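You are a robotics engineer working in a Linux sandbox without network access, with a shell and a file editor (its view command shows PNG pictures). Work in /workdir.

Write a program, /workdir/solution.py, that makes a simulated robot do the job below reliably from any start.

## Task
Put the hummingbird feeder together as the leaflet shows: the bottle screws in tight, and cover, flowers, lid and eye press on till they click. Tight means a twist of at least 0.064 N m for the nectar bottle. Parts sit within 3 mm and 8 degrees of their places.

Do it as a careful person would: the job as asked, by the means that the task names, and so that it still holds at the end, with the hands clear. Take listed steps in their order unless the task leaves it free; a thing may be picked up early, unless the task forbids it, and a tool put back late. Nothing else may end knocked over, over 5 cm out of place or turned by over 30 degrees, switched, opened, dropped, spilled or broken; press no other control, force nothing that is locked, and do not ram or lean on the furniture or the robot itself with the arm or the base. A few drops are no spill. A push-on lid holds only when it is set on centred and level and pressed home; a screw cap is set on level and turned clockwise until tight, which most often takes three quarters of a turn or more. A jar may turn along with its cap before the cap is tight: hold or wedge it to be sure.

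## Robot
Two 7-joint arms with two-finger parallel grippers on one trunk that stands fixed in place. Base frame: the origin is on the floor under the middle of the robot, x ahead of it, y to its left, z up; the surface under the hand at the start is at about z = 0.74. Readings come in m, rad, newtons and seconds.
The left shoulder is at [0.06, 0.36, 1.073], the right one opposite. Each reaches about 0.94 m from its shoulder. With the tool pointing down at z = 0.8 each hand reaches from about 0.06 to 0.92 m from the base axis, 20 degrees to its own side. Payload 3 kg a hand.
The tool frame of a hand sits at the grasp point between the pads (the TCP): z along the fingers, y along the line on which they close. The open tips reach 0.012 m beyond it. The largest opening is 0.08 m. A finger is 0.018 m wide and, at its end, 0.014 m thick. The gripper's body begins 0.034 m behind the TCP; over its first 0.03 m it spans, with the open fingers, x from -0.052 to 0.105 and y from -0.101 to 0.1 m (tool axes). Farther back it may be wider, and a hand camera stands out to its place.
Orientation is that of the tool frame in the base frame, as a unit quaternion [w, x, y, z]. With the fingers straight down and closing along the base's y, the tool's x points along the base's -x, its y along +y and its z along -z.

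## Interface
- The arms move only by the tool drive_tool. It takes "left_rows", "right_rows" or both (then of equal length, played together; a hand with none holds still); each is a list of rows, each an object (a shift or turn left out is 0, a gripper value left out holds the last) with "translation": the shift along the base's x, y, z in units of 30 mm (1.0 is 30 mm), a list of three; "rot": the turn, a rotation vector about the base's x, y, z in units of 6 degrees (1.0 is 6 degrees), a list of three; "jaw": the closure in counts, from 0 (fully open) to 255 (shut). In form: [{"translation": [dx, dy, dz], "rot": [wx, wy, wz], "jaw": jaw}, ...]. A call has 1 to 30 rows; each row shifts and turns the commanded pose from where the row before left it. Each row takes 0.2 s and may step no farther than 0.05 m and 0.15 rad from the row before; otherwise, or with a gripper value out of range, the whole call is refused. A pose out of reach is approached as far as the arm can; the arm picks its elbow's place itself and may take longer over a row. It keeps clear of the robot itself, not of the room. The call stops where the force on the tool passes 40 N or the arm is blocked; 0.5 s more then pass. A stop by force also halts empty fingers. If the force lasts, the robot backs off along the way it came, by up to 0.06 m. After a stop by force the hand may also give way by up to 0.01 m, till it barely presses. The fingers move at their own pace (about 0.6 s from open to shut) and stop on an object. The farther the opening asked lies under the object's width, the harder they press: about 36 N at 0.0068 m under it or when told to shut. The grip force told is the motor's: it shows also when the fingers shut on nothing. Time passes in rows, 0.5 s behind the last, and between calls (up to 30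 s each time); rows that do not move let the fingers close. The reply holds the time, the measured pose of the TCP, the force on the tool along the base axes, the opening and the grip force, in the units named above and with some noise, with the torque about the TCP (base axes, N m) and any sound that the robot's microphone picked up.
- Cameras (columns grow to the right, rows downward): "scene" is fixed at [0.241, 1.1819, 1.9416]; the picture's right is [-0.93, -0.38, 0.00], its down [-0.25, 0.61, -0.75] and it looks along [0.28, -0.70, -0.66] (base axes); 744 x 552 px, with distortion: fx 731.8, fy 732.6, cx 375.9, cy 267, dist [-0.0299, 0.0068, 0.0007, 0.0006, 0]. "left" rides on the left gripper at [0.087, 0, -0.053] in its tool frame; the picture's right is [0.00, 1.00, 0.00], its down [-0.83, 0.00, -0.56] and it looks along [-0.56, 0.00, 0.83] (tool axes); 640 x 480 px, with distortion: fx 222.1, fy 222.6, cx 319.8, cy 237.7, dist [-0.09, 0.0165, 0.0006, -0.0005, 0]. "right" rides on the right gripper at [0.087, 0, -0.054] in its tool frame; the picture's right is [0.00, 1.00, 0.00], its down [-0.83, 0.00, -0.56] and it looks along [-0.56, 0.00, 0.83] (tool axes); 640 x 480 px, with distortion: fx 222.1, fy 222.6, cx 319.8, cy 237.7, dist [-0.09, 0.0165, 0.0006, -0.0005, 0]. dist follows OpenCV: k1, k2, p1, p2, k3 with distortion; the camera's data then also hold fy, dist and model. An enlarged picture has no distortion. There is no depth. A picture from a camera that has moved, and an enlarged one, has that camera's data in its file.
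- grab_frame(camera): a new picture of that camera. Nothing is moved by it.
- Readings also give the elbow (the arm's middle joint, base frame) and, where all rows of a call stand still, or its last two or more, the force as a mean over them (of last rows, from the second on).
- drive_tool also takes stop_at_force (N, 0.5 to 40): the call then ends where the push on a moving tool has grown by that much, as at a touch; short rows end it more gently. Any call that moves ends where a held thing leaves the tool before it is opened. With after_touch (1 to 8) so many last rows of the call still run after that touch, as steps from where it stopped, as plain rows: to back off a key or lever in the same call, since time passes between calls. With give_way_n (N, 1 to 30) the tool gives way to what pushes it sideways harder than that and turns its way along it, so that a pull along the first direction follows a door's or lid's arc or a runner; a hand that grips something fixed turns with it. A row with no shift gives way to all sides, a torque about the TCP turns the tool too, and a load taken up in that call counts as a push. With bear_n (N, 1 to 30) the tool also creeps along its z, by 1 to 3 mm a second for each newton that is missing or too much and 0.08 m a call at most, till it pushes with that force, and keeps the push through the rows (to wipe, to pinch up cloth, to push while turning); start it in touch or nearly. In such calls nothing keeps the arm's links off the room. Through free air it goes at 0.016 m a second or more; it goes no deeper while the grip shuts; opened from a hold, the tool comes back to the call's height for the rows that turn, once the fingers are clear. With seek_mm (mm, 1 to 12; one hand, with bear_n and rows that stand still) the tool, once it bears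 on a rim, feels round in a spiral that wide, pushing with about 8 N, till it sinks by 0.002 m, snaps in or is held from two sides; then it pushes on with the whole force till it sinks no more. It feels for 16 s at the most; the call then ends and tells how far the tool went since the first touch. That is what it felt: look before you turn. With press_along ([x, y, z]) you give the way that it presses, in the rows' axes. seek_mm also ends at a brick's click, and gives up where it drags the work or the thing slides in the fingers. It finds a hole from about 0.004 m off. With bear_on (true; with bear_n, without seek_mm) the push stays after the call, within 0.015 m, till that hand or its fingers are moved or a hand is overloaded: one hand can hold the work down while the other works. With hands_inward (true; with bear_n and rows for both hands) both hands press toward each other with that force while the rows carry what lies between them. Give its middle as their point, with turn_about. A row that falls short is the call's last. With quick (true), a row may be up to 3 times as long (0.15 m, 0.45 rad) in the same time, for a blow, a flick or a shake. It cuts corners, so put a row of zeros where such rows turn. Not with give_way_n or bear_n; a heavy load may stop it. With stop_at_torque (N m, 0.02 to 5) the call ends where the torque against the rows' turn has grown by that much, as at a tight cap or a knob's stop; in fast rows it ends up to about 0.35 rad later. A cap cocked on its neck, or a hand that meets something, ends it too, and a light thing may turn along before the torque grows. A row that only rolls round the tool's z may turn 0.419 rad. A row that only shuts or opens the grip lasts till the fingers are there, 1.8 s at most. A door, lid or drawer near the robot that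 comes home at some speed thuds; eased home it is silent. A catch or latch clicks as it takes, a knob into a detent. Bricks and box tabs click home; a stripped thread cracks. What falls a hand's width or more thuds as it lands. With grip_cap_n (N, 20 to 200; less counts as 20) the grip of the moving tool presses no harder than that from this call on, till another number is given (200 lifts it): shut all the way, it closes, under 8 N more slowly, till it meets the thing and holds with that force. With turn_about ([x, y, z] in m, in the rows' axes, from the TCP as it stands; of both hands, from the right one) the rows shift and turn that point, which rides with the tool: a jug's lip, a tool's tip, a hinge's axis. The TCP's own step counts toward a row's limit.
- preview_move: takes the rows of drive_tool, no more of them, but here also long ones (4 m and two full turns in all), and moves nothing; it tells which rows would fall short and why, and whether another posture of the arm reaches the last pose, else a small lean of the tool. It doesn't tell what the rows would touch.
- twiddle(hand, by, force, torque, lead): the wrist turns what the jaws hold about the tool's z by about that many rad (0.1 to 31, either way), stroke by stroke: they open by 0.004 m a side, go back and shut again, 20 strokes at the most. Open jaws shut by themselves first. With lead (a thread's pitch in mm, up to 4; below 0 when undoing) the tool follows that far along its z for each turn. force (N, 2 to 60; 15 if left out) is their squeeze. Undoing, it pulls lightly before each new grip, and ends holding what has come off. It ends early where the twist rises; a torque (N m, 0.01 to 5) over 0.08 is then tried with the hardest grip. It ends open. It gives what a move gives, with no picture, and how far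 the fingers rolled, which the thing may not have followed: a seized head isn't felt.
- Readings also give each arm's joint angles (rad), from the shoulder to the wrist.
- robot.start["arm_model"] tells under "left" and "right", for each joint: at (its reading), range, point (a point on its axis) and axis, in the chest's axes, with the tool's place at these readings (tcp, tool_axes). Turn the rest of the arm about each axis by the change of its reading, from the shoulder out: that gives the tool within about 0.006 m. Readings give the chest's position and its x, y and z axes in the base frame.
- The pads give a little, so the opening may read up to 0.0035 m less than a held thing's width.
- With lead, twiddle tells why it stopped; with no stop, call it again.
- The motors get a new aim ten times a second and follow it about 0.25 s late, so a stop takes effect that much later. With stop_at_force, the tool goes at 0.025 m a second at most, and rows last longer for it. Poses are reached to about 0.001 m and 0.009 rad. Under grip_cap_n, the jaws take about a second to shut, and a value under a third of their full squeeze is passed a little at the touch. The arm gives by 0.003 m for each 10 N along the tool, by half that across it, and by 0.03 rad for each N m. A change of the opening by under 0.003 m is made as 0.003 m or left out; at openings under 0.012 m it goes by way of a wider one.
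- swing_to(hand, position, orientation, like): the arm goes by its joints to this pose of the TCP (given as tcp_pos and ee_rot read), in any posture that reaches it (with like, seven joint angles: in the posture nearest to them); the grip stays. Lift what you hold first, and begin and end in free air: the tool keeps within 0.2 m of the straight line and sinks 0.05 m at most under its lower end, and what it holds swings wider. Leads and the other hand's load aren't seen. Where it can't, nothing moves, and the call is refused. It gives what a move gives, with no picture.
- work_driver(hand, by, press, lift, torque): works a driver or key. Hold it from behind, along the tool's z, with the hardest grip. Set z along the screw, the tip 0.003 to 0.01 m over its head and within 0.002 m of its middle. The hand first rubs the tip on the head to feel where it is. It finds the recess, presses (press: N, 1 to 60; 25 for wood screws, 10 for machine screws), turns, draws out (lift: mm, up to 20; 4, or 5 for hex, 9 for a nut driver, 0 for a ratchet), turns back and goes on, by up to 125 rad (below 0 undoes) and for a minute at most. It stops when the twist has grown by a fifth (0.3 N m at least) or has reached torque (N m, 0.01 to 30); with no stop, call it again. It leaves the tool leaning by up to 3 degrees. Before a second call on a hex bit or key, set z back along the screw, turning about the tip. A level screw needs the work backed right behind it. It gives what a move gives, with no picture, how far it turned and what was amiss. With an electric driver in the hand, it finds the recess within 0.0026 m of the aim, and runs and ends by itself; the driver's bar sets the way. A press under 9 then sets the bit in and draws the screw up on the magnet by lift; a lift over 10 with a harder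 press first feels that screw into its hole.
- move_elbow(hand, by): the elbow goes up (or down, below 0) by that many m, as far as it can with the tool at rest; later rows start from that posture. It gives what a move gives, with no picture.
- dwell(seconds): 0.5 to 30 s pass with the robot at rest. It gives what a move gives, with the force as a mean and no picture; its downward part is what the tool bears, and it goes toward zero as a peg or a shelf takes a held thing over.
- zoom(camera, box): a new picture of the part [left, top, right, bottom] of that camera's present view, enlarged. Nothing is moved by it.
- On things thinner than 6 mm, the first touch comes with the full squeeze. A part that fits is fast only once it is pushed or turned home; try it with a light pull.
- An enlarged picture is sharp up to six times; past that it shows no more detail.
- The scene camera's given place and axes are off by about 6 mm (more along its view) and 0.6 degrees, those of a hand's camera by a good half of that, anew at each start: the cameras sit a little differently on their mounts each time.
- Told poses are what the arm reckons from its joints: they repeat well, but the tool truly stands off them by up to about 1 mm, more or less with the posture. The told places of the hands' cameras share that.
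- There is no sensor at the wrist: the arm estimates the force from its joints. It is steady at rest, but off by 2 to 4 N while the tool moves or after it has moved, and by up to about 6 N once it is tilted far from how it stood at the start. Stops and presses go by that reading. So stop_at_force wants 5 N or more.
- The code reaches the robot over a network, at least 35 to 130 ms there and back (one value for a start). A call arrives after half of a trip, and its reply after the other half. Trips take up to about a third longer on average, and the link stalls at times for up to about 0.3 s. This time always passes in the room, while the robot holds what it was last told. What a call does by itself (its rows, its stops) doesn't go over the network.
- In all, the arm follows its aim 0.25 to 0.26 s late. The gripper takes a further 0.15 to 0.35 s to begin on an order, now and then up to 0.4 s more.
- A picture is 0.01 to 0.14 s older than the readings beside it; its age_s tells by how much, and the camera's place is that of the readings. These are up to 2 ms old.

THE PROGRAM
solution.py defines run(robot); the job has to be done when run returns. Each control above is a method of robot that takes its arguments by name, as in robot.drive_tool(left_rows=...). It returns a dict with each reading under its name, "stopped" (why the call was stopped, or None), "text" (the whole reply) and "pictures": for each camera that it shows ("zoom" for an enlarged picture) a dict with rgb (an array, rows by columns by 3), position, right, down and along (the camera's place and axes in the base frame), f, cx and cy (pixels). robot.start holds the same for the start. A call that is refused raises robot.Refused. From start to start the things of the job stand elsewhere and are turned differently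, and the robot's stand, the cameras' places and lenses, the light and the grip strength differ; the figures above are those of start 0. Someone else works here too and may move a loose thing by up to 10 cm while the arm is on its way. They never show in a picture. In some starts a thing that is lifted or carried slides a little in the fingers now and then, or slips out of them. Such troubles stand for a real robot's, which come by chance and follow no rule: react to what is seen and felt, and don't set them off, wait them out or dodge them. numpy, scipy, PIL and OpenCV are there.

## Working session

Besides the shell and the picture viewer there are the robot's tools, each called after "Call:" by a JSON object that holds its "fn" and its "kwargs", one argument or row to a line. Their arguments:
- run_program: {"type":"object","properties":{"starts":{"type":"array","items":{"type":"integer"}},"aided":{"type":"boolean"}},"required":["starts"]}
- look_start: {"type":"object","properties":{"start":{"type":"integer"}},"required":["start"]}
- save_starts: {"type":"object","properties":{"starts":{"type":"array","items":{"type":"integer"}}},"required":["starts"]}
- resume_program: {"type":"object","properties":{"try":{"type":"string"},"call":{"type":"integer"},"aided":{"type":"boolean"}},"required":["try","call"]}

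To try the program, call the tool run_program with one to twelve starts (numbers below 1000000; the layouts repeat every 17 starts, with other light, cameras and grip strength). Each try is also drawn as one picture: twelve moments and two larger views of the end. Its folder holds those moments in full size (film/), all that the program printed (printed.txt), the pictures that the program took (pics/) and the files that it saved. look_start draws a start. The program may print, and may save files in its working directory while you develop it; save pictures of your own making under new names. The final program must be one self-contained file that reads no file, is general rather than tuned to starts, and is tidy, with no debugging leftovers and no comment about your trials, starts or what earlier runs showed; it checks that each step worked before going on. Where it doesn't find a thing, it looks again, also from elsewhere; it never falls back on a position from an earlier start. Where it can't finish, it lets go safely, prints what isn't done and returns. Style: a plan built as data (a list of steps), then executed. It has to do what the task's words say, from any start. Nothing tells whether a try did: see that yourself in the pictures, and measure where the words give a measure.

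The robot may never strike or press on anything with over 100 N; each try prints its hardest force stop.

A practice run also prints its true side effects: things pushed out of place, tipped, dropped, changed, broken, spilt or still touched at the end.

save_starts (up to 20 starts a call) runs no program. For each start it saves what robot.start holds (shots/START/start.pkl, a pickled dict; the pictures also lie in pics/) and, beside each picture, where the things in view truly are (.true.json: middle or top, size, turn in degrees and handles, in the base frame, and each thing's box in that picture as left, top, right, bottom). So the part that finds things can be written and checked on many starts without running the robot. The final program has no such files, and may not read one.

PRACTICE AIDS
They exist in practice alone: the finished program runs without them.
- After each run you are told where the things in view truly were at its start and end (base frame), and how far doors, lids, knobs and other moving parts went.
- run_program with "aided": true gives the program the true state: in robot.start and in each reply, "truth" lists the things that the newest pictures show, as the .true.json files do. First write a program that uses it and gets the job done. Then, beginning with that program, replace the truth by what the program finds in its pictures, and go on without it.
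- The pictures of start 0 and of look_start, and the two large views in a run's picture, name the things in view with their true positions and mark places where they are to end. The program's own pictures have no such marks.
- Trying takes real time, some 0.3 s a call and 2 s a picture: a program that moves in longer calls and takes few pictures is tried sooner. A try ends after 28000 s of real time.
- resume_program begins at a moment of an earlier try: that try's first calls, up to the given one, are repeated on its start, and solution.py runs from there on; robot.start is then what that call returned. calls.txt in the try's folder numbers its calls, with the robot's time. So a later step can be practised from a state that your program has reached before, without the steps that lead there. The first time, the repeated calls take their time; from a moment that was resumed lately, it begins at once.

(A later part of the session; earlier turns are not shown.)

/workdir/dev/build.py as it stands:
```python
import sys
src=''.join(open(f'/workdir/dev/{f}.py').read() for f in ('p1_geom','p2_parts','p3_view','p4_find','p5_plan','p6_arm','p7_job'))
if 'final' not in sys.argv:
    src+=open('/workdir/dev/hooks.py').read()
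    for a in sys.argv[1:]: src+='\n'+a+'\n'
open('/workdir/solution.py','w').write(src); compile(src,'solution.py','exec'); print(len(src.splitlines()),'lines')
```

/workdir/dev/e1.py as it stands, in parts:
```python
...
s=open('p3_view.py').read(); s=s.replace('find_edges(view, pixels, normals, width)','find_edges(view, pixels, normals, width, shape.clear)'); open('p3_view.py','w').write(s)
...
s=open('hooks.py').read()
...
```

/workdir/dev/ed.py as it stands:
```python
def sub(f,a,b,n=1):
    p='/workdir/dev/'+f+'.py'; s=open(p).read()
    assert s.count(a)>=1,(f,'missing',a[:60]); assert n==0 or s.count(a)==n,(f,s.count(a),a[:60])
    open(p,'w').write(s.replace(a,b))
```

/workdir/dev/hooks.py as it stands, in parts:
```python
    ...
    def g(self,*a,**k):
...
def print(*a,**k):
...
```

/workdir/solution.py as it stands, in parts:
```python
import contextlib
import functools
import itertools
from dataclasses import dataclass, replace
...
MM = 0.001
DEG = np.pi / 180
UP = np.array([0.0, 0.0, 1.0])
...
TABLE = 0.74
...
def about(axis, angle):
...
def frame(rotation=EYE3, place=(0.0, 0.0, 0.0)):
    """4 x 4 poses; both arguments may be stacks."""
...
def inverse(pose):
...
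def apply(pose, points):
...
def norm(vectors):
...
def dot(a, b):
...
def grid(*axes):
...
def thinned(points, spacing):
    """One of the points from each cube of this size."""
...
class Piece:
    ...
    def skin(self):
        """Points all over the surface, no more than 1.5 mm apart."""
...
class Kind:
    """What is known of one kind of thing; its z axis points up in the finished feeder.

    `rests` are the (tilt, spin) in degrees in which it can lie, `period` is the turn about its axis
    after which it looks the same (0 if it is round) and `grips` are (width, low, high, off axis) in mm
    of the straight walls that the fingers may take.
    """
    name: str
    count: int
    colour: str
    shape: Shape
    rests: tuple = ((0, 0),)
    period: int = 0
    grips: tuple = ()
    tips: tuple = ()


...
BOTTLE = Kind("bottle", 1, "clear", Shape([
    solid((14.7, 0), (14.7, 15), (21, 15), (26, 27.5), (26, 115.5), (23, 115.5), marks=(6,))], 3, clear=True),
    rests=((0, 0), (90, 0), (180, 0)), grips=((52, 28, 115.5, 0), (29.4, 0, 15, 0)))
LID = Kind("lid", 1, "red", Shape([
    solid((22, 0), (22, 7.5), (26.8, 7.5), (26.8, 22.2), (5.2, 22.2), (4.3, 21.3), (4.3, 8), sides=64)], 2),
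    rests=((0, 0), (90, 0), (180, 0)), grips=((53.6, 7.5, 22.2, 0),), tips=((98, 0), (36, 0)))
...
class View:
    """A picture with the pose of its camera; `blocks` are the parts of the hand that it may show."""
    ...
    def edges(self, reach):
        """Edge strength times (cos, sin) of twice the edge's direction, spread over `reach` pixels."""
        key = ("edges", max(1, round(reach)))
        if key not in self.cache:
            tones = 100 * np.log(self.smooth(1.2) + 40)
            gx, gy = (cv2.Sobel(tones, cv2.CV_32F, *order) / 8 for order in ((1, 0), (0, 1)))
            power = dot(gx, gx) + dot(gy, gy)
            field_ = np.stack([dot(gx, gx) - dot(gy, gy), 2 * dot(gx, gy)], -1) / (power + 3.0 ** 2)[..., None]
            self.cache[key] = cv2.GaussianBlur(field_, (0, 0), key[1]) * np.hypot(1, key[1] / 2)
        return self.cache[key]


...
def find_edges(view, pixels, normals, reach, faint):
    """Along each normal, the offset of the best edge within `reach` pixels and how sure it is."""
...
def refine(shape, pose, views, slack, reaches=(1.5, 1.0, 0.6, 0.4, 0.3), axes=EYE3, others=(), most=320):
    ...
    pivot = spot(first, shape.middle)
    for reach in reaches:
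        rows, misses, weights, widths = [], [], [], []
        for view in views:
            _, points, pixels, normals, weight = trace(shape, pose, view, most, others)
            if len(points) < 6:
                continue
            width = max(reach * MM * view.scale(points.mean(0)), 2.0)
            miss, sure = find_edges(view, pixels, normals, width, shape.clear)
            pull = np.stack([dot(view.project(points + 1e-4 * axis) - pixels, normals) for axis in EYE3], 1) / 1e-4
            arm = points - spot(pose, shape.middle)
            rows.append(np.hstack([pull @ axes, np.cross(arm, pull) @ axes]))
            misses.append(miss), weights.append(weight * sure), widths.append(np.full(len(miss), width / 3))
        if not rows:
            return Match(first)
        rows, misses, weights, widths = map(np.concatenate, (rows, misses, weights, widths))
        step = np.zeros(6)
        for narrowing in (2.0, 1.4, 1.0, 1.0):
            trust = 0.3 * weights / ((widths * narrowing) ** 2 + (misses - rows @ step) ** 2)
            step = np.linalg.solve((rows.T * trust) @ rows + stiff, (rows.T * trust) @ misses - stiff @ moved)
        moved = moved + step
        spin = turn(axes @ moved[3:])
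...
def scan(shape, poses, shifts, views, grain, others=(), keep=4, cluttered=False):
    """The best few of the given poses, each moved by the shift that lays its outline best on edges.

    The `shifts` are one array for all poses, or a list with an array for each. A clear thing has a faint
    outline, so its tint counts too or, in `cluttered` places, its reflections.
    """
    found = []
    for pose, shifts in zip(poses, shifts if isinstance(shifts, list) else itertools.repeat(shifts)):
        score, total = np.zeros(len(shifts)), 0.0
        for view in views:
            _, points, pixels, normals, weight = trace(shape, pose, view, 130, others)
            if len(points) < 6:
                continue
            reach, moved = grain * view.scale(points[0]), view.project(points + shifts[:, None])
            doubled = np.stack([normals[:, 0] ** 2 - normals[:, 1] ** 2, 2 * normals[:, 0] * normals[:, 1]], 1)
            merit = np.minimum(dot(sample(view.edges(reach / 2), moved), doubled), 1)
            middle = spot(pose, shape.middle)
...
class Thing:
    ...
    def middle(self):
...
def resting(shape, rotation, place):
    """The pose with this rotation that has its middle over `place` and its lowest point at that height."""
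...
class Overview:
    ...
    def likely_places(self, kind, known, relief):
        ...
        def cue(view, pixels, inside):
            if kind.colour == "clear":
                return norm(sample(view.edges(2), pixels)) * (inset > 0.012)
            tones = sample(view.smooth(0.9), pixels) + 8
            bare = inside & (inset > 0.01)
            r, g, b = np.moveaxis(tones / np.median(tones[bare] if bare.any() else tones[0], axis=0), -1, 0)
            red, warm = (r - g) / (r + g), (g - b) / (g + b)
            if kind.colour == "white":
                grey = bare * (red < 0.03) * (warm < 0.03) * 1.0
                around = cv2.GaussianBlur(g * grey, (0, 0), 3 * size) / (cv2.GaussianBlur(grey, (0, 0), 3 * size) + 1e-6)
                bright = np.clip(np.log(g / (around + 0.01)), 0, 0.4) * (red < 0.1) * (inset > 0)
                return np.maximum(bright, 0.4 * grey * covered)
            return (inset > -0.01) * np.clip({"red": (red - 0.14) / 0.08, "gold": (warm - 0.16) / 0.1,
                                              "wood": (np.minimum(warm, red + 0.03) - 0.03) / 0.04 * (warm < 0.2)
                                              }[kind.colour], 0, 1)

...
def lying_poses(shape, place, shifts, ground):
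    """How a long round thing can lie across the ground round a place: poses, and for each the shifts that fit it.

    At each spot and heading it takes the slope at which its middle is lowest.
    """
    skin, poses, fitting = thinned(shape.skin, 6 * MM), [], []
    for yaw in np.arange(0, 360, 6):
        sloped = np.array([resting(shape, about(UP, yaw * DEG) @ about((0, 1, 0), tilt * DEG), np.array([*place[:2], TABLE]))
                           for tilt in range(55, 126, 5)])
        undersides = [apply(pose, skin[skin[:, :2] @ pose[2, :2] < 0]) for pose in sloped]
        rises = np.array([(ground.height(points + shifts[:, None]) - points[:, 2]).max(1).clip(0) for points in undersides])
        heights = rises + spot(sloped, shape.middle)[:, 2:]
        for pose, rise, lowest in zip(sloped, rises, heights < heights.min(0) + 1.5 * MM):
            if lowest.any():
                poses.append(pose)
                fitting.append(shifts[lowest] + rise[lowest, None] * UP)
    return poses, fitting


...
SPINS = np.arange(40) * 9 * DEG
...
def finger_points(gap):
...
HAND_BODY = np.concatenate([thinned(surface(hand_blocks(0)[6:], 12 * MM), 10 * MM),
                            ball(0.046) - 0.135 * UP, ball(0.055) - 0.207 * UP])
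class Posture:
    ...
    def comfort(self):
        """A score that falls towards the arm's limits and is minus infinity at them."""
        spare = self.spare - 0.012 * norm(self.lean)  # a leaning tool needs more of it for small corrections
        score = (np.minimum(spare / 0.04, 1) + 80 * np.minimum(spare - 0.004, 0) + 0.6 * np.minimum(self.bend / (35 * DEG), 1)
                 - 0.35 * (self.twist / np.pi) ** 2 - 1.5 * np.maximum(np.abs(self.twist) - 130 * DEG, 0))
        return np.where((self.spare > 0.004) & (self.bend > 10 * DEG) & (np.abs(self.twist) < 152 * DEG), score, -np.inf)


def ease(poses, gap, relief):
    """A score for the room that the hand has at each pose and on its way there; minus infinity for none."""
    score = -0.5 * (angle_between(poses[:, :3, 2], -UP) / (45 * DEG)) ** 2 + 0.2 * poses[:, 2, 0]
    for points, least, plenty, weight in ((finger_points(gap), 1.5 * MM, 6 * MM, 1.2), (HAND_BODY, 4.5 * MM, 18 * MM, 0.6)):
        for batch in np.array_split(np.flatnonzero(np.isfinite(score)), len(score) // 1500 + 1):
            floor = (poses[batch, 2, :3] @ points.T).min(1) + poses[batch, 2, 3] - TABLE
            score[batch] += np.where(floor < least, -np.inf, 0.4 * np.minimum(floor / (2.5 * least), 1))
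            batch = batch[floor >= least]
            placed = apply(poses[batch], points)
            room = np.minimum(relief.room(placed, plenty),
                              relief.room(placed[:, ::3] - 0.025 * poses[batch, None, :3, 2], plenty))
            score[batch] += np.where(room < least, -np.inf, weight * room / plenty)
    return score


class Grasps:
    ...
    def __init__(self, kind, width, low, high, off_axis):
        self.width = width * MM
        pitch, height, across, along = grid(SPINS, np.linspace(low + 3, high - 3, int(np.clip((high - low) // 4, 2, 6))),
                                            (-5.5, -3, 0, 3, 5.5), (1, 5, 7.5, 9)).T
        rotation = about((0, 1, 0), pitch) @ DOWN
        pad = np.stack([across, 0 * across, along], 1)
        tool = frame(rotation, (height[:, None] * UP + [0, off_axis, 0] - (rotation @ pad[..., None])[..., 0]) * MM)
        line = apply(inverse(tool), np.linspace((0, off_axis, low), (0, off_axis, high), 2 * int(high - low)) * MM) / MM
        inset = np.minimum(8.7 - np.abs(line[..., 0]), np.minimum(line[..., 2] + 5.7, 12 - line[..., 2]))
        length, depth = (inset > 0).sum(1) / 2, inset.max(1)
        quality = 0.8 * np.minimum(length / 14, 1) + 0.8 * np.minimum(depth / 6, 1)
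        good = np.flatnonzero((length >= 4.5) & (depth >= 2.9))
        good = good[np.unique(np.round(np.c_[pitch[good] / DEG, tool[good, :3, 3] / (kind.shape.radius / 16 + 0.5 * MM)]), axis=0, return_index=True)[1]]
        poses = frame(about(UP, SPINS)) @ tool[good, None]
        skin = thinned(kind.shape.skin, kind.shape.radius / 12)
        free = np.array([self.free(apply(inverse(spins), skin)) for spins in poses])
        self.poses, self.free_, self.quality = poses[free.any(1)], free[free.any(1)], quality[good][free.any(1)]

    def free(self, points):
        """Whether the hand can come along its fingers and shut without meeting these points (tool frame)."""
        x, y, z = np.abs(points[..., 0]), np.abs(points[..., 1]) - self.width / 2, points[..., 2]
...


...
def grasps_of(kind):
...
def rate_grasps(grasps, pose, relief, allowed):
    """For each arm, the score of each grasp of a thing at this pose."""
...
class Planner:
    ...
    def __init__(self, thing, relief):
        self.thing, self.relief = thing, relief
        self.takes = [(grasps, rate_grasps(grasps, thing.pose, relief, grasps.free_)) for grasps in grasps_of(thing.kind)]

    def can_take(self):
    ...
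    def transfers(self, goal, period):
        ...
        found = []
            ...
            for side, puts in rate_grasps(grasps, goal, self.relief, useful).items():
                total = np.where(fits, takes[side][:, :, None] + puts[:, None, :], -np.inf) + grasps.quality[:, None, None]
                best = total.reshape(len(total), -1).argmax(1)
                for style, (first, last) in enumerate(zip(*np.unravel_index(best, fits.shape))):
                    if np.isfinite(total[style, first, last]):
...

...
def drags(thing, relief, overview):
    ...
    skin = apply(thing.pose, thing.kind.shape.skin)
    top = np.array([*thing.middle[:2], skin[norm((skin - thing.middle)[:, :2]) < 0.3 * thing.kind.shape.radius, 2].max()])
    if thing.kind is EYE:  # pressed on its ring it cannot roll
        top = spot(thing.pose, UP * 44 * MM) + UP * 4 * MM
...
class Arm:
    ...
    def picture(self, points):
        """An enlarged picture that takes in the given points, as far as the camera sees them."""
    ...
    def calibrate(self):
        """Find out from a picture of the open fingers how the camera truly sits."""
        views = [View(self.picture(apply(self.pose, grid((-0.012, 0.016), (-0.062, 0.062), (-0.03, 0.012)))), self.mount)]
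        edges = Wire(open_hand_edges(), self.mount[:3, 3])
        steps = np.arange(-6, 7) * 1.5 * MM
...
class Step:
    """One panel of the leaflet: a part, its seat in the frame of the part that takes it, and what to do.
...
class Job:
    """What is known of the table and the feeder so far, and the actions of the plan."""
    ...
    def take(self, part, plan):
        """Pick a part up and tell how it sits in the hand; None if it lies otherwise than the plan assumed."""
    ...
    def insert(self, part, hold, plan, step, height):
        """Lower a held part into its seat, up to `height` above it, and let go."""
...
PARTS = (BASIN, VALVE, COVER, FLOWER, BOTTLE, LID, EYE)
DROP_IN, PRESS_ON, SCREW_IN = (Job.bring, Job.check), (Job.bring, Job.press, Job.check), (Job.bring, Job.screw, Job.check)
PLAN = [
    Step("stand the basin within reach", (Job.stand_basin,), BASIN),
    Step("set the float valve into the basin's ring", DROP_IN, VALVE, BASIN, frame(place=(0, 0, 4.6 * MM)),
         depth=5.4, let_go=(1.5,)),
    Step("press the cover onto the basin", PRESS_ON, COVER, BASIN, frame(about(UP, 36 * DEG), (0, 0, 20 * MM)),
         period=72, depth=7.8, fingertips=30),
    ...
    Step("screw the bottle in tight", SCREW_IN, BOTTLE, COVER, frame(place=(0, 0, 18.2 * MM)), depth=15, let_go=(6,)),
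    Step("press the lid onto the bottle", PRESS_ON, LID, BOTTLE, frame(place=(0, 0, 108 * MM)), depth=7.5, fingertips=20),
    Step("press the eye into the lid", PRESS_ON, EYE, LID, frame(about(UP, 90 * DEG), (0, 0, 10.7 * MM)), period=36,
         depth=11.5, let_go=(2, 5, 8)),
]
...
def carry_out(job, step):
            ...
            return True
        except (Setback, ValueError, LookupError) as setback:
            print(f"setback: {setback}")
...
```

```bash
cd /workdir/dev; cat > /tmp/e.py <<'EOF'
from ed import sub
sub('p1_geom','''import contextlib
import functools
''','''"""Puts a hummingbird feeder together in the order of its leaflet.

The job is the list PLAN at the end of this file. Things are found by fitting the outlines of their shapes to
pictures from the hands' cameras. Each step is checked, and after a setback the table is looked at anew.
"""
import contextlib
import functools
''')
sub('p2_parts','''    `rests` are the (tilt, spin) in degrees in which it can lie, `period` is the turn about its axis
    after which it looks the same (0 if it is round) and `grips` are (width, low, high, off axis) in mm
    of the straight walls that the fingers may take.
''','''    `rests` are the (tilt, spin) in degrees in which it can lie and `tips` those from which it tips over into a
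    rest. `period` is the turn about its axis after which it looks the same (0 if it is round) and `grips` are
    (width, low, high, off axis) in mm of the straight walls that the fingers may take.
''')
sub('p3_view','''            field_ = np.stack([dot(gx, gx) - dot(gy, gy), 2 * dot(gx, gy)], -1) / (power + 3.0 ** 2)[..., None]
            self.cache[key] = cv2.GaussianBlur(field_, (0, 0), key[1]) * np.hypot(1, key[1] / 2)''',
'''            doubled = np.stack([dot(gx, gx) - dot(gy, gy), 2 * dot(gx, gy)], -1) / (power + 3.0 ** 2)[..., None]
            self.cache[key] = cv2.GaussianBlur(doubled, (0, 0), key[1]) * np.hypot(1, key[1] / 2)''')
sub('p3_view','''            miss, sure = find_edges(view, pixels, normals, width, shape.clear)
            pull =''','''            offset, sure = find_edges(view, pixels, normals, width, shape.clear)
            pull =''')
sub('p3_view','''            misses.append(miss), weights.append(weight * sure), widths.append(np.full(len(miss), width / 3))
''','''            misses.append(offset)
            weights.append(weight * sure)
            widths.append(np.full(len(offset), width / 3))
''')
sub('p3_view','''            miss, sure = find_edges(view, pixels, normals, width, shape.clear)
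            hits += weight @ (sure * np.exp(-0.5 * (miss / width) ** 4))''','''            offset, sure = find_edges(view, pixels, normals, width, shape.clear)
            hits += weight @ (sure * np.exp(-0.5 * (offset / width) ** 4))''')
sub('p3_view','''    for pose, shifts in zip(poses, shifts if isinstance(shifts, list) else itertools.repeat(shifts)):
''','''    shifts_by_pose = shifts if isinstance(shifts, list) else itertools.repeat(shifts)
    for pose, shifts in zip(poses, shifts_by_pose):
''')
sub('p4_find','''                around = cv2.GaussianBlur(g * grey, (0, 0), 3 * size) / (cv2.GaussianBlur(grey, (0, 0), 3 * size) + 1e-6)
''','''                total, count = (cv2.GaussianBlur(image, (0, 0), 3 * size) for image in (g * grey, grey))
                around = total / (count + 1e-6)
''')
sub('p4_find','''    skin, poses, fitting = thinned(shape.skin, 6 * MM), [], []
    for yaw in np.arange(0, 360, 6):
        sloped = np.array([resting(shape, about(UP, yaw * DEG) @ about((0, 1, 0), tilt * DEG), np.array([*place[:2], TABLE]))
                           for tilt in range(55, 126, 5)])
        undersides = [apply(pose, skin[skin[:, :2] @ pose[2, :2] < 0]) for pose in sloped]
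        rises = np.array([(ground.height(points + shifts[:, None]) - points[:, 2]).max(1).clip(0) for points in undersides])
''','''    skin, floor, poses, fitting = thinned(shape.skin, 6 * MM), np.array([*place[:2], TABLE]), [], []
    for yaw in np.arange(0, 360, 6):
        sloped = np.array([resting(shape, about(UP, yaw * DEG) @ about((0, 1, 0), tilt * DEG), floor)
                           for tilt in range(55, 126, 5)])
        undersides = [apply(pose, skin[skin[:, :2] @ pose[2, :2] < 0]) for pose in sloped]
        rises = np.array([(ground.height(points + shifts[:, None]) - points[:, 2]).max(1).clip(0)
                          for points in undersides])
''')
sub('p5_plan','''        score = (np.minimum(spare / 0.04, 1) + 80 * np.minimum(spare - 0.004, 0) + 0.6 * np.minimum(self.bend / (35 * DEG), 1)
                 - 0.35 * (self.twist / np.pi) ** 2 - 1.5 * np.maximum(np.abs(self.twist) - 130 * DEG, 0))
        return np.where((self.spare > 0.004) & (self.bend > 10 * DEG) & (np.abs(self.twist) < 152 * DEG), score, -np.inf)
''','''        score = (np.minimum(spare / 0.04, 1) + 80 * np.minimum(spare - 0.004, 0)
                 + 0.6 * np.minimum(self.bend / (35 * DEG), 1)
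                 - 0.35 * (self.twist / np.pi) ** 2 - 1.5 * np.maximum(np.abs(self.twist) - 130 * DEG, 0))
        possible = (self.spare > 0.004) & (self.bend > 10 * DEG) & (np.abs(self.twist) < 152 * DEG)
        return np.where(possible, score, -np.inf)
''')
sub('p5_plan','''    for points, least, plenty, weight in ((finger_points(gap), 1.5 * MM, 6 * MM, 1.2), (HAND_BODY, 4.5 * MM, 18 * MM, 0.6)):
''','''    for points, least, plenty, weight in ((finger_points(gap), 1.5 * MM, 6 * MM, 1.2),
                                          (HAND_BODY, 4.5 * MM, 18 * MM, 0.6)):
''')
sub('p5_plan','''        pitch, height, across, along = grid(SPINS, np.linspace(low + 3, high - 3, int(np.clip((high - low) // 4, 2, 6))),
                                            (-5.5, -3, 0, 3, 5.5), (1, 5, 7.5, 9)).T
''','''        heights = np.linspace(low + 3, high - 3, int(np.clip((high - low) // 4, 2, 6)))
        pitch, height, across, along = grid(SPINS, heights, (-5.5, -3, 0, 3, 5.5), (1, 5, 7.5, 9)).T
''')
sub('p5_plan','''        good = good[np.unique(np.round(np.c_[pitch[good] / DEG, tool[good, :3, 3] / (kind.shape.radius / 16 + 0.5 * MM)]), axis=0, return_index=True)[1]]
''','''        styles = np.round(np.c_[pitch[good] / DEG, tool[good, :3, 3] / (kind.shape.radius / 16 + 0.5 * MM)])
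        good = good[np.unique(styles, axis=0, return_index=True)[1]]
''')
sub('p5_plan','''        free = np.array([self.free(apply(inverse(spins), skin)) for spins in poses])
        self.poses, self.free_, self.quality =''','''        free = np.array([self.passes(apply(inverse(spins), skin)) for spins in poses])
        self.poses, self.free, self.quality =''')
sub('p5_plan','''    def free(self, points):''','''    def passes(self, points):''')
sub('p5_plan','''        self.takes = [(grasps, rate_grasps(grasps, thing.pose, relief, grasps.free_)) for grasps in grasps_of(thing.kind)]
''','''        self.takes = [(grasps, rate_grasps(grasps, thing.pose, relief, grasps.free))
                      for grasps in grasps_of(thing.kind)]
''')
sub('p5_plan','''                total = np.where(fits, takes[side][:, :, None] + puts[:, None, :], -np.inf) + grasps.quality[:, None, None]
''','''                total = np.where(fits, takes[side][:, :, None] + puts[:, None, :], -np.inf)
                total += grasps.quality[:, None, None]
''')
sub('p5_plan','''    top = np.array([*thing.middle[:2], skin[norm((skin - thing.middle)[:, :2]) < 0.3 * thing.kind.shape.radius, 2].max()])
''','''    central = norm((skin - thing.middle)[:, :2]) < 0.3 * thing.kind.shape.radius
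    top = np.array([*thing.middle[:2], skin[central, 2].max()])
''')
sub('p6_arm','''        views = [View(self.picture(apply(self.pose, grid((-0.012, 0.016), (-0.062, 0.062), (-0.03, 0.012)))), self.mount)]
''','''        fingers = apply(self.pose, grid((-0.012, 0.016), (-0.062, 0.062), (-0.03, 0.012)))
        views = [View(self.picture(fingers), self.mount)]
''')
sub('p7_job','''DROP_IN, PRESS_ON, SCREW_IN = (Job.bring, Job.check), (Job.bring, Job.press, Job.check), (Job.bring, Job.screw, Job.check)
''','''DROP_IN = (Job.bring, Job.check)
PRESS_ON = (Job.bring, Job.press, Job.check)
SCREW_IN = (Job.bring, Job.screw, Job.check)
''')
sub('p7_job','''    Step("press the lid onto the bottle", PRESS_ON, LID, BOTTLE, frame(place=(0, 0, 108 * MM)), depth=7.5, fingertips=20),
''','''    Step("press the lid onto the bottle", PRESS_ON, LID, BOTTLE, frame(place=(0, 0, 108 * MM)),
         depth=7.5, fingertips=20),
''')
sub('p7_job','''        except (Setback, ValueError, LookupError) as setback:''','''        except (Setback, ValueError, LookupError, cv2.error) as setback:''')
EOF
PYTHONPATH=. python /tmp/e.py; python build.py final; cd ..; awk 'length>120{print FILENAME":"FNR": "length}' solution.py; grep -n "free_\b" dev/*.py | head; sed -n 360,372p solution.py; ls start0/pics; ls /workdir
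```

```text
2111 lines
dev/g1.py:3:    t0=time.time(); G=grasps_of(k); print(k.name,[(len(g.poses),int(g.free_.sum())) for g in G],round(time.time()-t0,1))
dev/g4.py:6:        poses=th.pose@g.poses; al=g.free_&(poses[...,2,2]<-np.cos(70*DEG))&(np.abs(poses[...,2,1])<0.5); P=poses[al]
    rests=((100.5, 0),), period=180, grips=((15, 12, 26.8, 0),))
LONG_BOARD = Kind("long board", 1, "wood", Shape([
    box((-85, 85), (-55, 55), (0, 22)),
    *[bore(4.5, 0.5, 22, 8, x, y) for x in (-60, 0, 60) for y in (-28, 28)]], 5), period=180)
SQUARE_BOARD = Kind("square board", 1, "wood", Shape([
    box((-45, 45), (-45, 45), (0, 22)), bore(15.5, 0.5, 22, 4)], 4), period=90)
LEAFLET_LEAN = 36 * DEG
LEAFLET = Kind("leaflet", 1, "paper", Shape([
    box((0, 4), (-210, 210), (0, 325), frame(about((0, 1, 0), LEAFLET_LEAN), (0, 0, 2 * MM)))], 8), period=360)

# ---------------------------------------------------------------- pictures

CONTRAST = 4.0  # of an edge that is as likely real as not, in per cent for each pixel
000_left.json
000_left.png
000_right.json
000_right.png
000_scene.json
000_scene.png
dev
lg
mont.py
pics
runs
shots
solution.py
start0
tools_layout.py
```

View /workdir/start0/pics/000_scene.png

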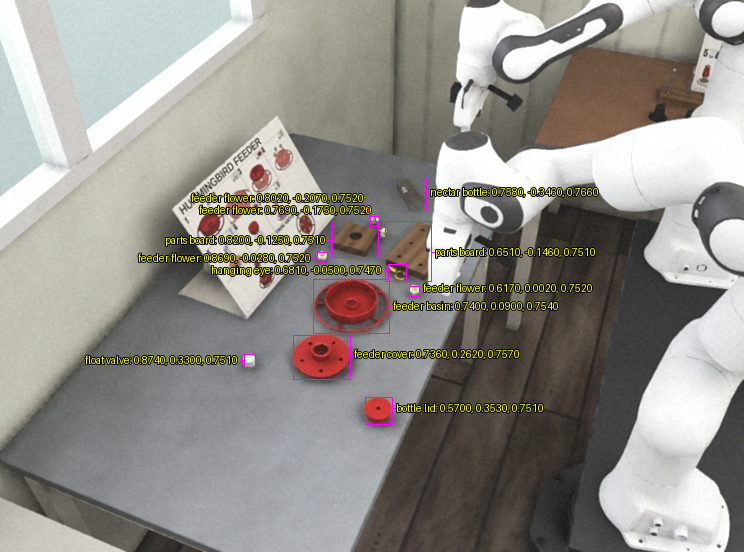

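```bash
cd /workdir/dev; sed -i '1s/^$/\n/' p3_view.py; head -4 p3_view.py | cat -A | cut -c1-40; python build.py final; cd ..; grep -n -B3 "^# ------" solution.py | grep -c "^[0-9]*-$"; grep -n "open(\|pickle\|truth\|print(" solution.py; mkdir -p dev/bak3; cp dev/p*.py dev/bak3/; md5sum solution.py; cd /tmp; python -c "
import sys; sys.path.insert(0,'/workdir'); sys.dont_write_bytecode=True
import solution as s
print([ (k.name,[len(g.poses) for g in s.grasps_of(k)]) for k in s.PARTS]); print([p.title for p in s.PLAN])"
```

```text
$
$
# --------------------------------------
$
2112 lines
16
2096:            print(f"setback: {setback}")
2103:        print(f"done: {PLAN[done].title}")
2106:        print(f"NOT done: {step.title}")
2112:        print(f"the hand could not be drawn back: {setback}")
b2083ebff9e6f72ff2374815b8228fa3  solution.py
[('basin', [106]), ('float valve', [2628]), ('cover', [115]), ('flower', [930, 242]), ('bottle', [1000, 134]), ('lid', [1599]), ('hanging eye', [1576])]
['stand the basin within reach', "set the float valve into the basin's ring", 'press the cover onto the basin', 'press flower 1 into the cover', 'press flower 2 into the cover', 'press flower 3 into the cover', 'press flower 4 into the cover', 'press flower 5 into the cover', 'screw the bottle in tight', 'press the lid onto the bottle', 'press the eye into the lid']
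```

Call:
{"fn": "run_program", "kwargs": {
  "starts": [102,103,104,105,106,107]
}}

```text
start 102: the program ran to its end; ended at 711 s after 484 calls; force stops 0; side effects: none; picture: runs/039_start102/film.png
truly, at the start (base frame, m): feeder basin middle [0.74, 0.09, 0.754], turned -90.0 degrees; float valve middle [0.874, 0.33, 0.751], turned -119.0 degrees; feeder cover middle [0.736, 0.262, 0.757], turned -174.0 degrees; feeder flower middle [0.546, -0.083, 0.752], turned 72.0 degrees; feeder flower middle [0.769, -0.175, 0.752], turned 87.0 degrees; feeder flower middle [0.617, 0.002, 0.752], turned 42.0 degrees; feeder flower middle [0.869, -0.028, 0.752], turned 28.0 degrees; feeder flower middle [0.802, -0.207, 0.752], turned 61.0 degrees; nectar bottle middle [0.758, -0.346, 0.766], turned -48.0 degrees; bottle lid middle [0.57, 0.353, 0.751], turned 38.0 degrees; hanging eye middle [0.681, -0.05, 0.747], turned -111.0 degrees; parts board middle [0.651, -0.146, 0.751], turned -100.0 degrees; parts board middle [0.82, -0.125, 0.751], turned -90.0 degrees
truly, at the end (base frame, m): feeder basin middle [0.591, 0.123, 0.754], turned -168.0 degrees; float valve middle [0.592, 0.123, 0.755], turned -83.0 degrees; feeder cover middle [0.591, 0.123, 0.777], turned 120.0 degrees; feeder flower middle [0.62, 0.155, 0.775], turned 66.0 degrees; feeder flower middle [0.586, 0.08, 0.775], turned -6.0 degrees; feeder flower middle [0.63, 0.105, 0.775], turned -6.0 degrees; feeder flower middle [0.57, 0.16, 0.775], turned -78.0 degrees; feeder flower middle [0.549, 0.114, 0.775], turned 66.0 degrees; nectar bottle middle [0.591, 0.123, 0.836], turned -105.0 degrees; bottle lid middle [0.591, 0.123, 0.898], turned -29.0 degrees; hanging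 eye middle [0.591, 0.123, 0.925], turned 48.0 degrees
done: stand the basin within reach
done: set the float valve into the basin's ring
done: press the cover onto the basin
done: press flower 1 into the cover
done: press flower 2 into the cover
done: press flower 3 into the cover
done: press flower 4 into the cover
done: press flower 5 into the cover
done: screw the bottle in tight
done: press the lid onto the bottle
done: press the eye into the lid

start 103: the program ran to its end; ended at 735 s after 518 calls; force stops 0; side effects: none; picture: runs/039_start103/film.png
truly, at the start (base frame, m): feeder basin middle [0.767, -0.004, 0.754], turned -89.0 degrees; float valve middle [0.608, 0.242, 0.751], turned -70.0 degrees; feeder cover middle [0.774, 0.233, 0.757], turned -5.0 degrees; feeder flower middle [0.757, -0.241, 0.752], turned -13.0 degrees; feeder flower middle [0.633, -0.025, 0.752], turned 101.0 degrees; feeder flower middle [0.626, -0.432, 0.75], turned 173.0 degrees; feeder flower middle [0.828, 0.128, 0.752], turned 137.0 degrees; feeder flower middle [0.555, -0.046, 0.752], turned 129.0 degrees; nectar bottle middle [0.855, -0.079, 0.766], turned 100.0 degrees; bottle lid middle [0.578, 0.093, 0.751], turned -34.0 degrees; hanging eye middle [0.859, -0.314, 0.747], turned -70.0 degrees; parts board middle [0.632, -0.278, 0.751], turned -91.0 degrees
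truly, at the end (base frame, m): feeder basin middle [0.698, 0.075, 0.754], turned -140.0 degrees; float valve middle [0.699, 0.075, 0.755], turned -132.0 degrees; feeder cover middle [0.698, 0.075, 0.777], turned -69.0 degrees; feeder flower middle [0.665, 0.048, 0.775], turned -51.0 degrees; feeder flower middle [0.709, 0.116, 0.775], turned 94.0 degrees; feeder flower middle [0.714, 0.035, 0.775], turned 22.0 degrees; feeder flower middle [0.741, 0.077, 0.775], turned 21.0 degrees; feeder flower middle [0.662, 0.098, 0.775], turned 21.0 degrees; nectar bottle middle [0.698, 0.075, 0.836], turned 70.0 degrees; bottle lid middle [0.698, 0.075, 0.898], turned -73.0 degrees; hanging eye middle [0.698, 0.075, 0.925], turned 12.0 degrees; parts board middle [0.632, -0.278, 0.751], turned -91.0 degrees
done: stand the basin within reach
done: set the float valve into the basin's ring
done: press the cover onto the basin
done: press flower 1 into the cover
done: press flower 2 into the cover
setback: the flower is not where it was
done: press flower 3 into the cover
done: press flower 4 into the cover
done: press flower 5 into the cover
done: screw the bottle in tight
done: press the lid onto the bottle
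done: press the eye into the lid

start 104: the program ran to its end; ended at 784 s after 529 calls; force stops 0; side effects: none; picture: runs/039_start104/film.png
truly, at the start (base frame, m): feeder basin middle [0.74, -0.01, 0.754], turned -90.0 degrees; float valve middle [0.618, 0.049, 0.751], turned -102.0 degrees; feeder cover middle [0.83, 0.191, 0.757], turned -83.0 degrees; feeder flower middle [0.704, 0.158, 0.752], turned 93.0 degrees; feeder flower middle [0.552, -0.259, 0.752], turned -56.0 degrees; feeder flower middle [0.569, -0.356, 0.752], turned -100.0 degrees; feeder flower middle [0.898, -0.065, 0.752], turned -48.0 degrees; feeder flower middle [0.916, -0.207, 0.752], turned -75.0 degrees; nectar bottle middle [0.553, -0.164, 0.766], turned -101.0 degrees; bottle lid middle [0.674, 0.354, 0.751], turned 24.0 degrees; hanging eye middle [0.583, -0.019, 0.747], turned 47.0 degrees; parts board middle [0.67, -0.255, 0.751], turned -90.0 degrees; parts board middle [0.82, -0.225, 0.751], turned -90.0 degrees
truly, at the end (base frame, m): feeder basin middle [0.591, 0.168, 0.754], turned -125.0 degrees; float valve middle [0.591, 0.168, 0.755], turned -121.0 degrees; feeder cover middle [0.591, 0.168, 0.777], turned -53.0 degrees; feeder flower middle [0.632, 0.182, 0.775], turned -34.0 degrees; feeder flower middle [0.59, 0.211, 0.775], turned 109.0 degrees; feeder flower middle [0.617, 0.134, 0.775], turned 37.0 degrees; feeder flower middle [0.567, 0.133, 0.775], turned 37.0 degrees; feeder flower middle [0.55, 0.181, 0.775], turned -107.0 degrees; nectar bottle middle [0.591, 0.168, 0.836], turned -125.0 degrees; bottle lid middle [0.591, 0.168, 0.898], turned 8.0 degrees; hanging eye middle [0.591, 0.168, 0.925], turned 91.0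 degrees; parts board middle [0.67, -0.255, 0.751], turned -90.0 degrees
done: stand the basin within reach
done: set the float valve into the basin's ring
done: press the cover onto the basin
done: press flower 1 into the cover
done: press flower 2 into the cover
setback: the fingers did not get the flower
done: press flower 3 into the cover
done: press flower 4 into the cover
done: press flower 5 into the cover
done: screw the bottle in tight
done: press the lid onto the bottle
done: press the eye into the lid

start 105: the program ran to its end; ended at 649 s after 463 calls; force stops 0; side effects: none; picture: runs/039_start105/film.png
truly, at the start (base frame, m): feeder basin middle [0.772, 0.007, 0.754], turned -66.0 degrees; float valve middle [0.646, 0.228, 0.751], turned -15.0 degrees; feeder cover middle [0.799, 0.26, 0.757], turned 134.0 degrees; feeder flower middle [0.592, -0.3, 0.752], turned -144.0 degrees; feeder flower middle [0.56, -0.1, 0.752], turned 129.0 degrees; feeder flower middle [0.757, -0.416, 0.752], turned 38.0 degrees; feeder flower middle [0.559, -0.018, 0.752], turned 155.0 degrees; feeder flower middle [0.635, -0.163, 0.752], turned 179.0 degrees; nectar bottle middle [0.909, -0.24, 0.766], turned 65.0 degrees; bottle lid middle [0.579, 0.106, 0.751], turned -142.0 degrees; hanging eye middle [0.596, -0.226, 0.747], turned 98.0 degrees; parts board middle [0.693, -0.279, 0.751], turned -93.0 degrees; parts board middle [0.82, -0.225, 0.751], turned -90.0 degrees
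truly, at the end (base frame, m): feeder basin middle [0.683, -0.038, 0.754], turned -129.0 degrees; float valve middle [0.683, -0.039, 0.755], turned -87.0 degrees; feeder cover middle [0.683, -0.038, 0.777], turned 87.0 degrees; feeder flower middle [0.656, -0.072, 0.775], turned 179.0 degrees; feeder flower middle [0.685, 0.005, 0.775], turned 105.0 degrees; feeder flower middle [0.706, -0.074, 0.775], turned -39.0 degrees; feeder flower middle [0.724, -0.027, 0.775], turned 33.0 degrees; feeder flower middle [0.642, -0.023, 0.775], turned 105.0 degrees; nectar bottle middle [0.683, -0.038, 0.836], turned -111.0 degrees; bottle lid middle [0.683, -0.038, 0.898], turned -155.0 degrees; hanging eye middle [0.683, -0.038, 0.925], turned 139.0 degrees; parts board middle [0.693, -0.279, 0.751], turned -93.0 degrees; parts board middle [0.82, -0.225, 0.751], turned -90.0 degrees
done: stand the basin within reach
done: set the float valve into the basin's ring
done: press the cover onto the basin
done: press flower 1 into the cover
done: press flower 2 into the cover
done: press flower 3 into the cover
done: press flower 4 into the cover
done: press flower 5 into the cover
done: screw the bottle in tight
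done: press the lid onto the bottle
done: press the eye into the lid

start 106: the program ran to its end; ended at 890 s after 615 calls; force stops 0; side effects: none; picture: runs/039_start106/film.png
truly, at the start (base frame, m): feeder basin middle [0.699, 0.156, 0.754], turned -94.0 degrees; float valve middle [0.614, 0.415, 0.751], turned 0.0 degrees; feeder cover middle [0.768, 0.411, 0.757], turned 99.0 degrees; feeder flower middle [0.637, 0.025, 0.752], turned 7.0 degrees; feeder flower middle [0.584, -0.212, 0.752], turned -128.0 degrees; feeder flower middle [0.824, 0.042, 0.752], turned -161.0 degrees; feeder flower middle [0.57, -0.097, 0.752], turned 90.0 degrees; feeder flower middle [0.825, -0.235, 0.752], turned -44.0 degrees; nectar bottle middle [0.876, 0.14, 0.766], turned 97.0 degrees; bottle lid middle [0.558, 0.285, 0.751], turned 91.0 degrees; hanging eye middle [0.542, -0.033, 0.747], turned 28.0 degrees; parts board middle [0.67, -0.105, 0.751], turned -90.0 degrees; parts board middle [0.82, -0.075, 0.751], turned -90.0 degrees
truly, at the end (base frame, m): feeder basin middle [0.587, 0.141, 0.754], turned -162.0 degrees; float valve middle [0.588, 0.14, 0.755], turned -72.0 degrees; feeder cover middle [0.587, 0.141, 0.777], turned -18.0 degrees; feeder flower middle [0.628, 0.128, 0.775], turned -72.0 degrees; feeder flower middle [0.562, 0.175, 0.775], turned -72.0 degrees; feeder flower middle [0.588, 0.098, 0.775], turned -72.0 degrees; feeder flower middle [0.612, 0.176, 0.775], turned 72.0 degrees; feeder flower middle [0.547, 0.127, 0.775], turned -143.0 degrees; nectar bottle middle [0.587, 0.141, 0.836], turned -134.0 degrees; bottle lid middle [0.587, 0.141, 0.898], turned 45.0 degrees; hanging eye middle [0.587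, 0.141, 0.925], turned -153.0 degrees
done: stand the basin within reach
setback: the float valve is not where it was
done: set the float valve into the basin's ring
done: press the cover onto the basin
done: press flower 1 into the cover
done: press flower 2 into the cover
setback: the flower slipped out of the fingers
done: press flower 3 into the cover
done: press flower 4 into the cover
done: press flower 5 into the cover
done: screw the bottle in tight
done: press the lid onto the bottle
done: press the eye into the lid

start 107: the program ran to its end; ended at 808 s after 555 calls; force stops 0; side effects: none; picture: runs/039_start107/film.png
truly, at the start (base frame, m): feeder basin middle [0.785, 0.071, 0.754], turned -114.0 degrees; float valve middle [0.891, 0.3, 0.751], turned 109.0 degrees; feeder cover middle [0.795, 0.383, 0.757], turned 92.0 degrees; feeder flower middle [0.579, 0.237, 0.752], turned 40.0 degrees; feeder flower middle [0.614, 0.037, 0.752], turned 120.0 degrees; feeder flower middle [0.515, -0.252, 0.752], turned -118.0 degrees; feeder flower middle [0.554, 0.067, 0.752], turned 32.0 degrees; feeder flower middle [0.566, -0.003, 0.752], turned 153.0 degrees; nectar bottle middle [0.76, -0.314, 0.765], turned -117.0 degrees; bottle lid middle [0.635, 0.375, 0.751], turned -61.0 degrees; hanging eye middle [0.7, -0.286, 0.747], turned -86.0 degrees; parts board middle [0.635, -0.172, 0.751], turned -92.0 degrees; parts board middle [0.82, -0.125, 0.751], turned -90.0 degrees
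truly, at the end (base frame, m): feeder basin middle [0.675, 0.151, 0.754], turned 135.0 degrees; float valve middle [0.675, 0.152, 0.755], turned 143.0 degrees; feeder cover middle [0.675, 0.151, 0.777], turned -9.0 degrees; feeder flower middle [0.717, 0.145, 0.775], turned -62.0 degrees; feeder flower middle [0.694, 0.19, 0.775], turned 83.0 degrees; feeder flower middle [0.682, 0.109, 0.775], turned 82.0 degrees; feeder flower middle [0.644, 0.181, 0.775], turned -63.0 degrees; feeder flower middle [0.637, 0.131, 0.775], turned 81.0 degrees; nectar bottle middle [0.675, 0.151, 0.836], turned -140.0 degrees; bottle lid middle [0.675, 0.151, 0.898], turned -88.0 degrees; hanging eye middle [0.675, 0.151, 0.925], turned 53.0 degrees
done: stand the basin within reach
done: set the float valve into the basin's ring
done: press the cover onto the basin
done: press flower 1 into the cover
done: press flower 2 into the cover
done: press flower 3 into the cover
done: press flower 4 into the cover
done: press flower 5 into the cover
done: screw the bottle in tight
done: press the lid onto the bottle
setback: the hanging eye is not where it was
done: press the eye into the lid
```

View /workdir/runs/039_start106/film.png

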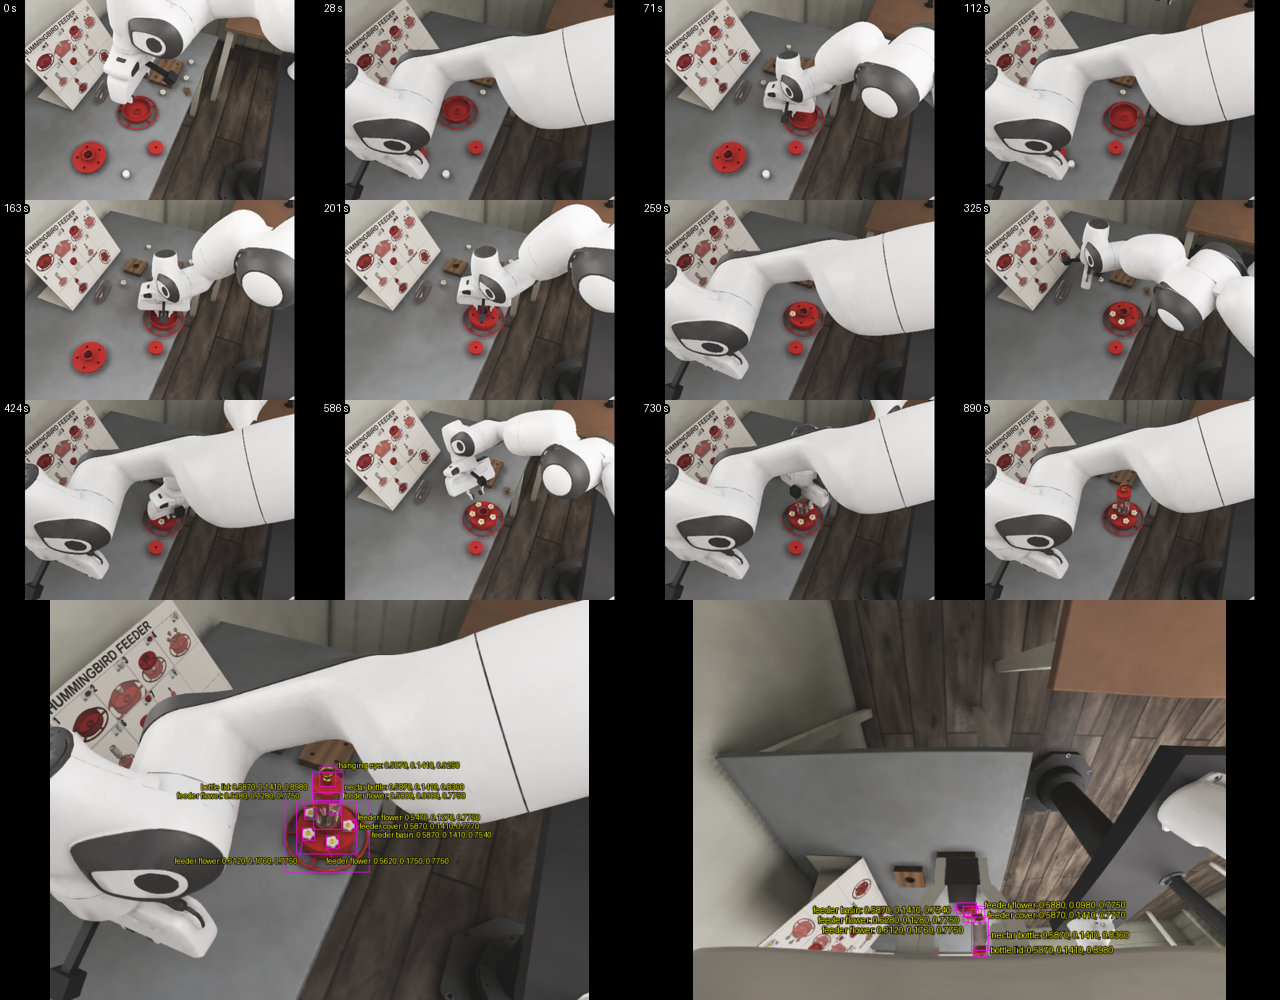

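```bash
cd /workdir; ls runs/039_start106 runs/039_start106/film; ls runs/039_start106/pics | wc -l; df -h /workdir | tail -1
```

```text
runs/039_start106:
calls.txt
film
film.png
pics
printed.txt
solution.py

runs/039_start106/film:
00_0s.png
01_28s.png
02_71s.png
03_112s.png
04_163s.png
05_201s.png
06_259s.png
07_325s.png
08_424s.png
09_586s.png
10_730s.png
11_890s.png
300
/dev/vda        252G  6.8G   75G   9% /
```

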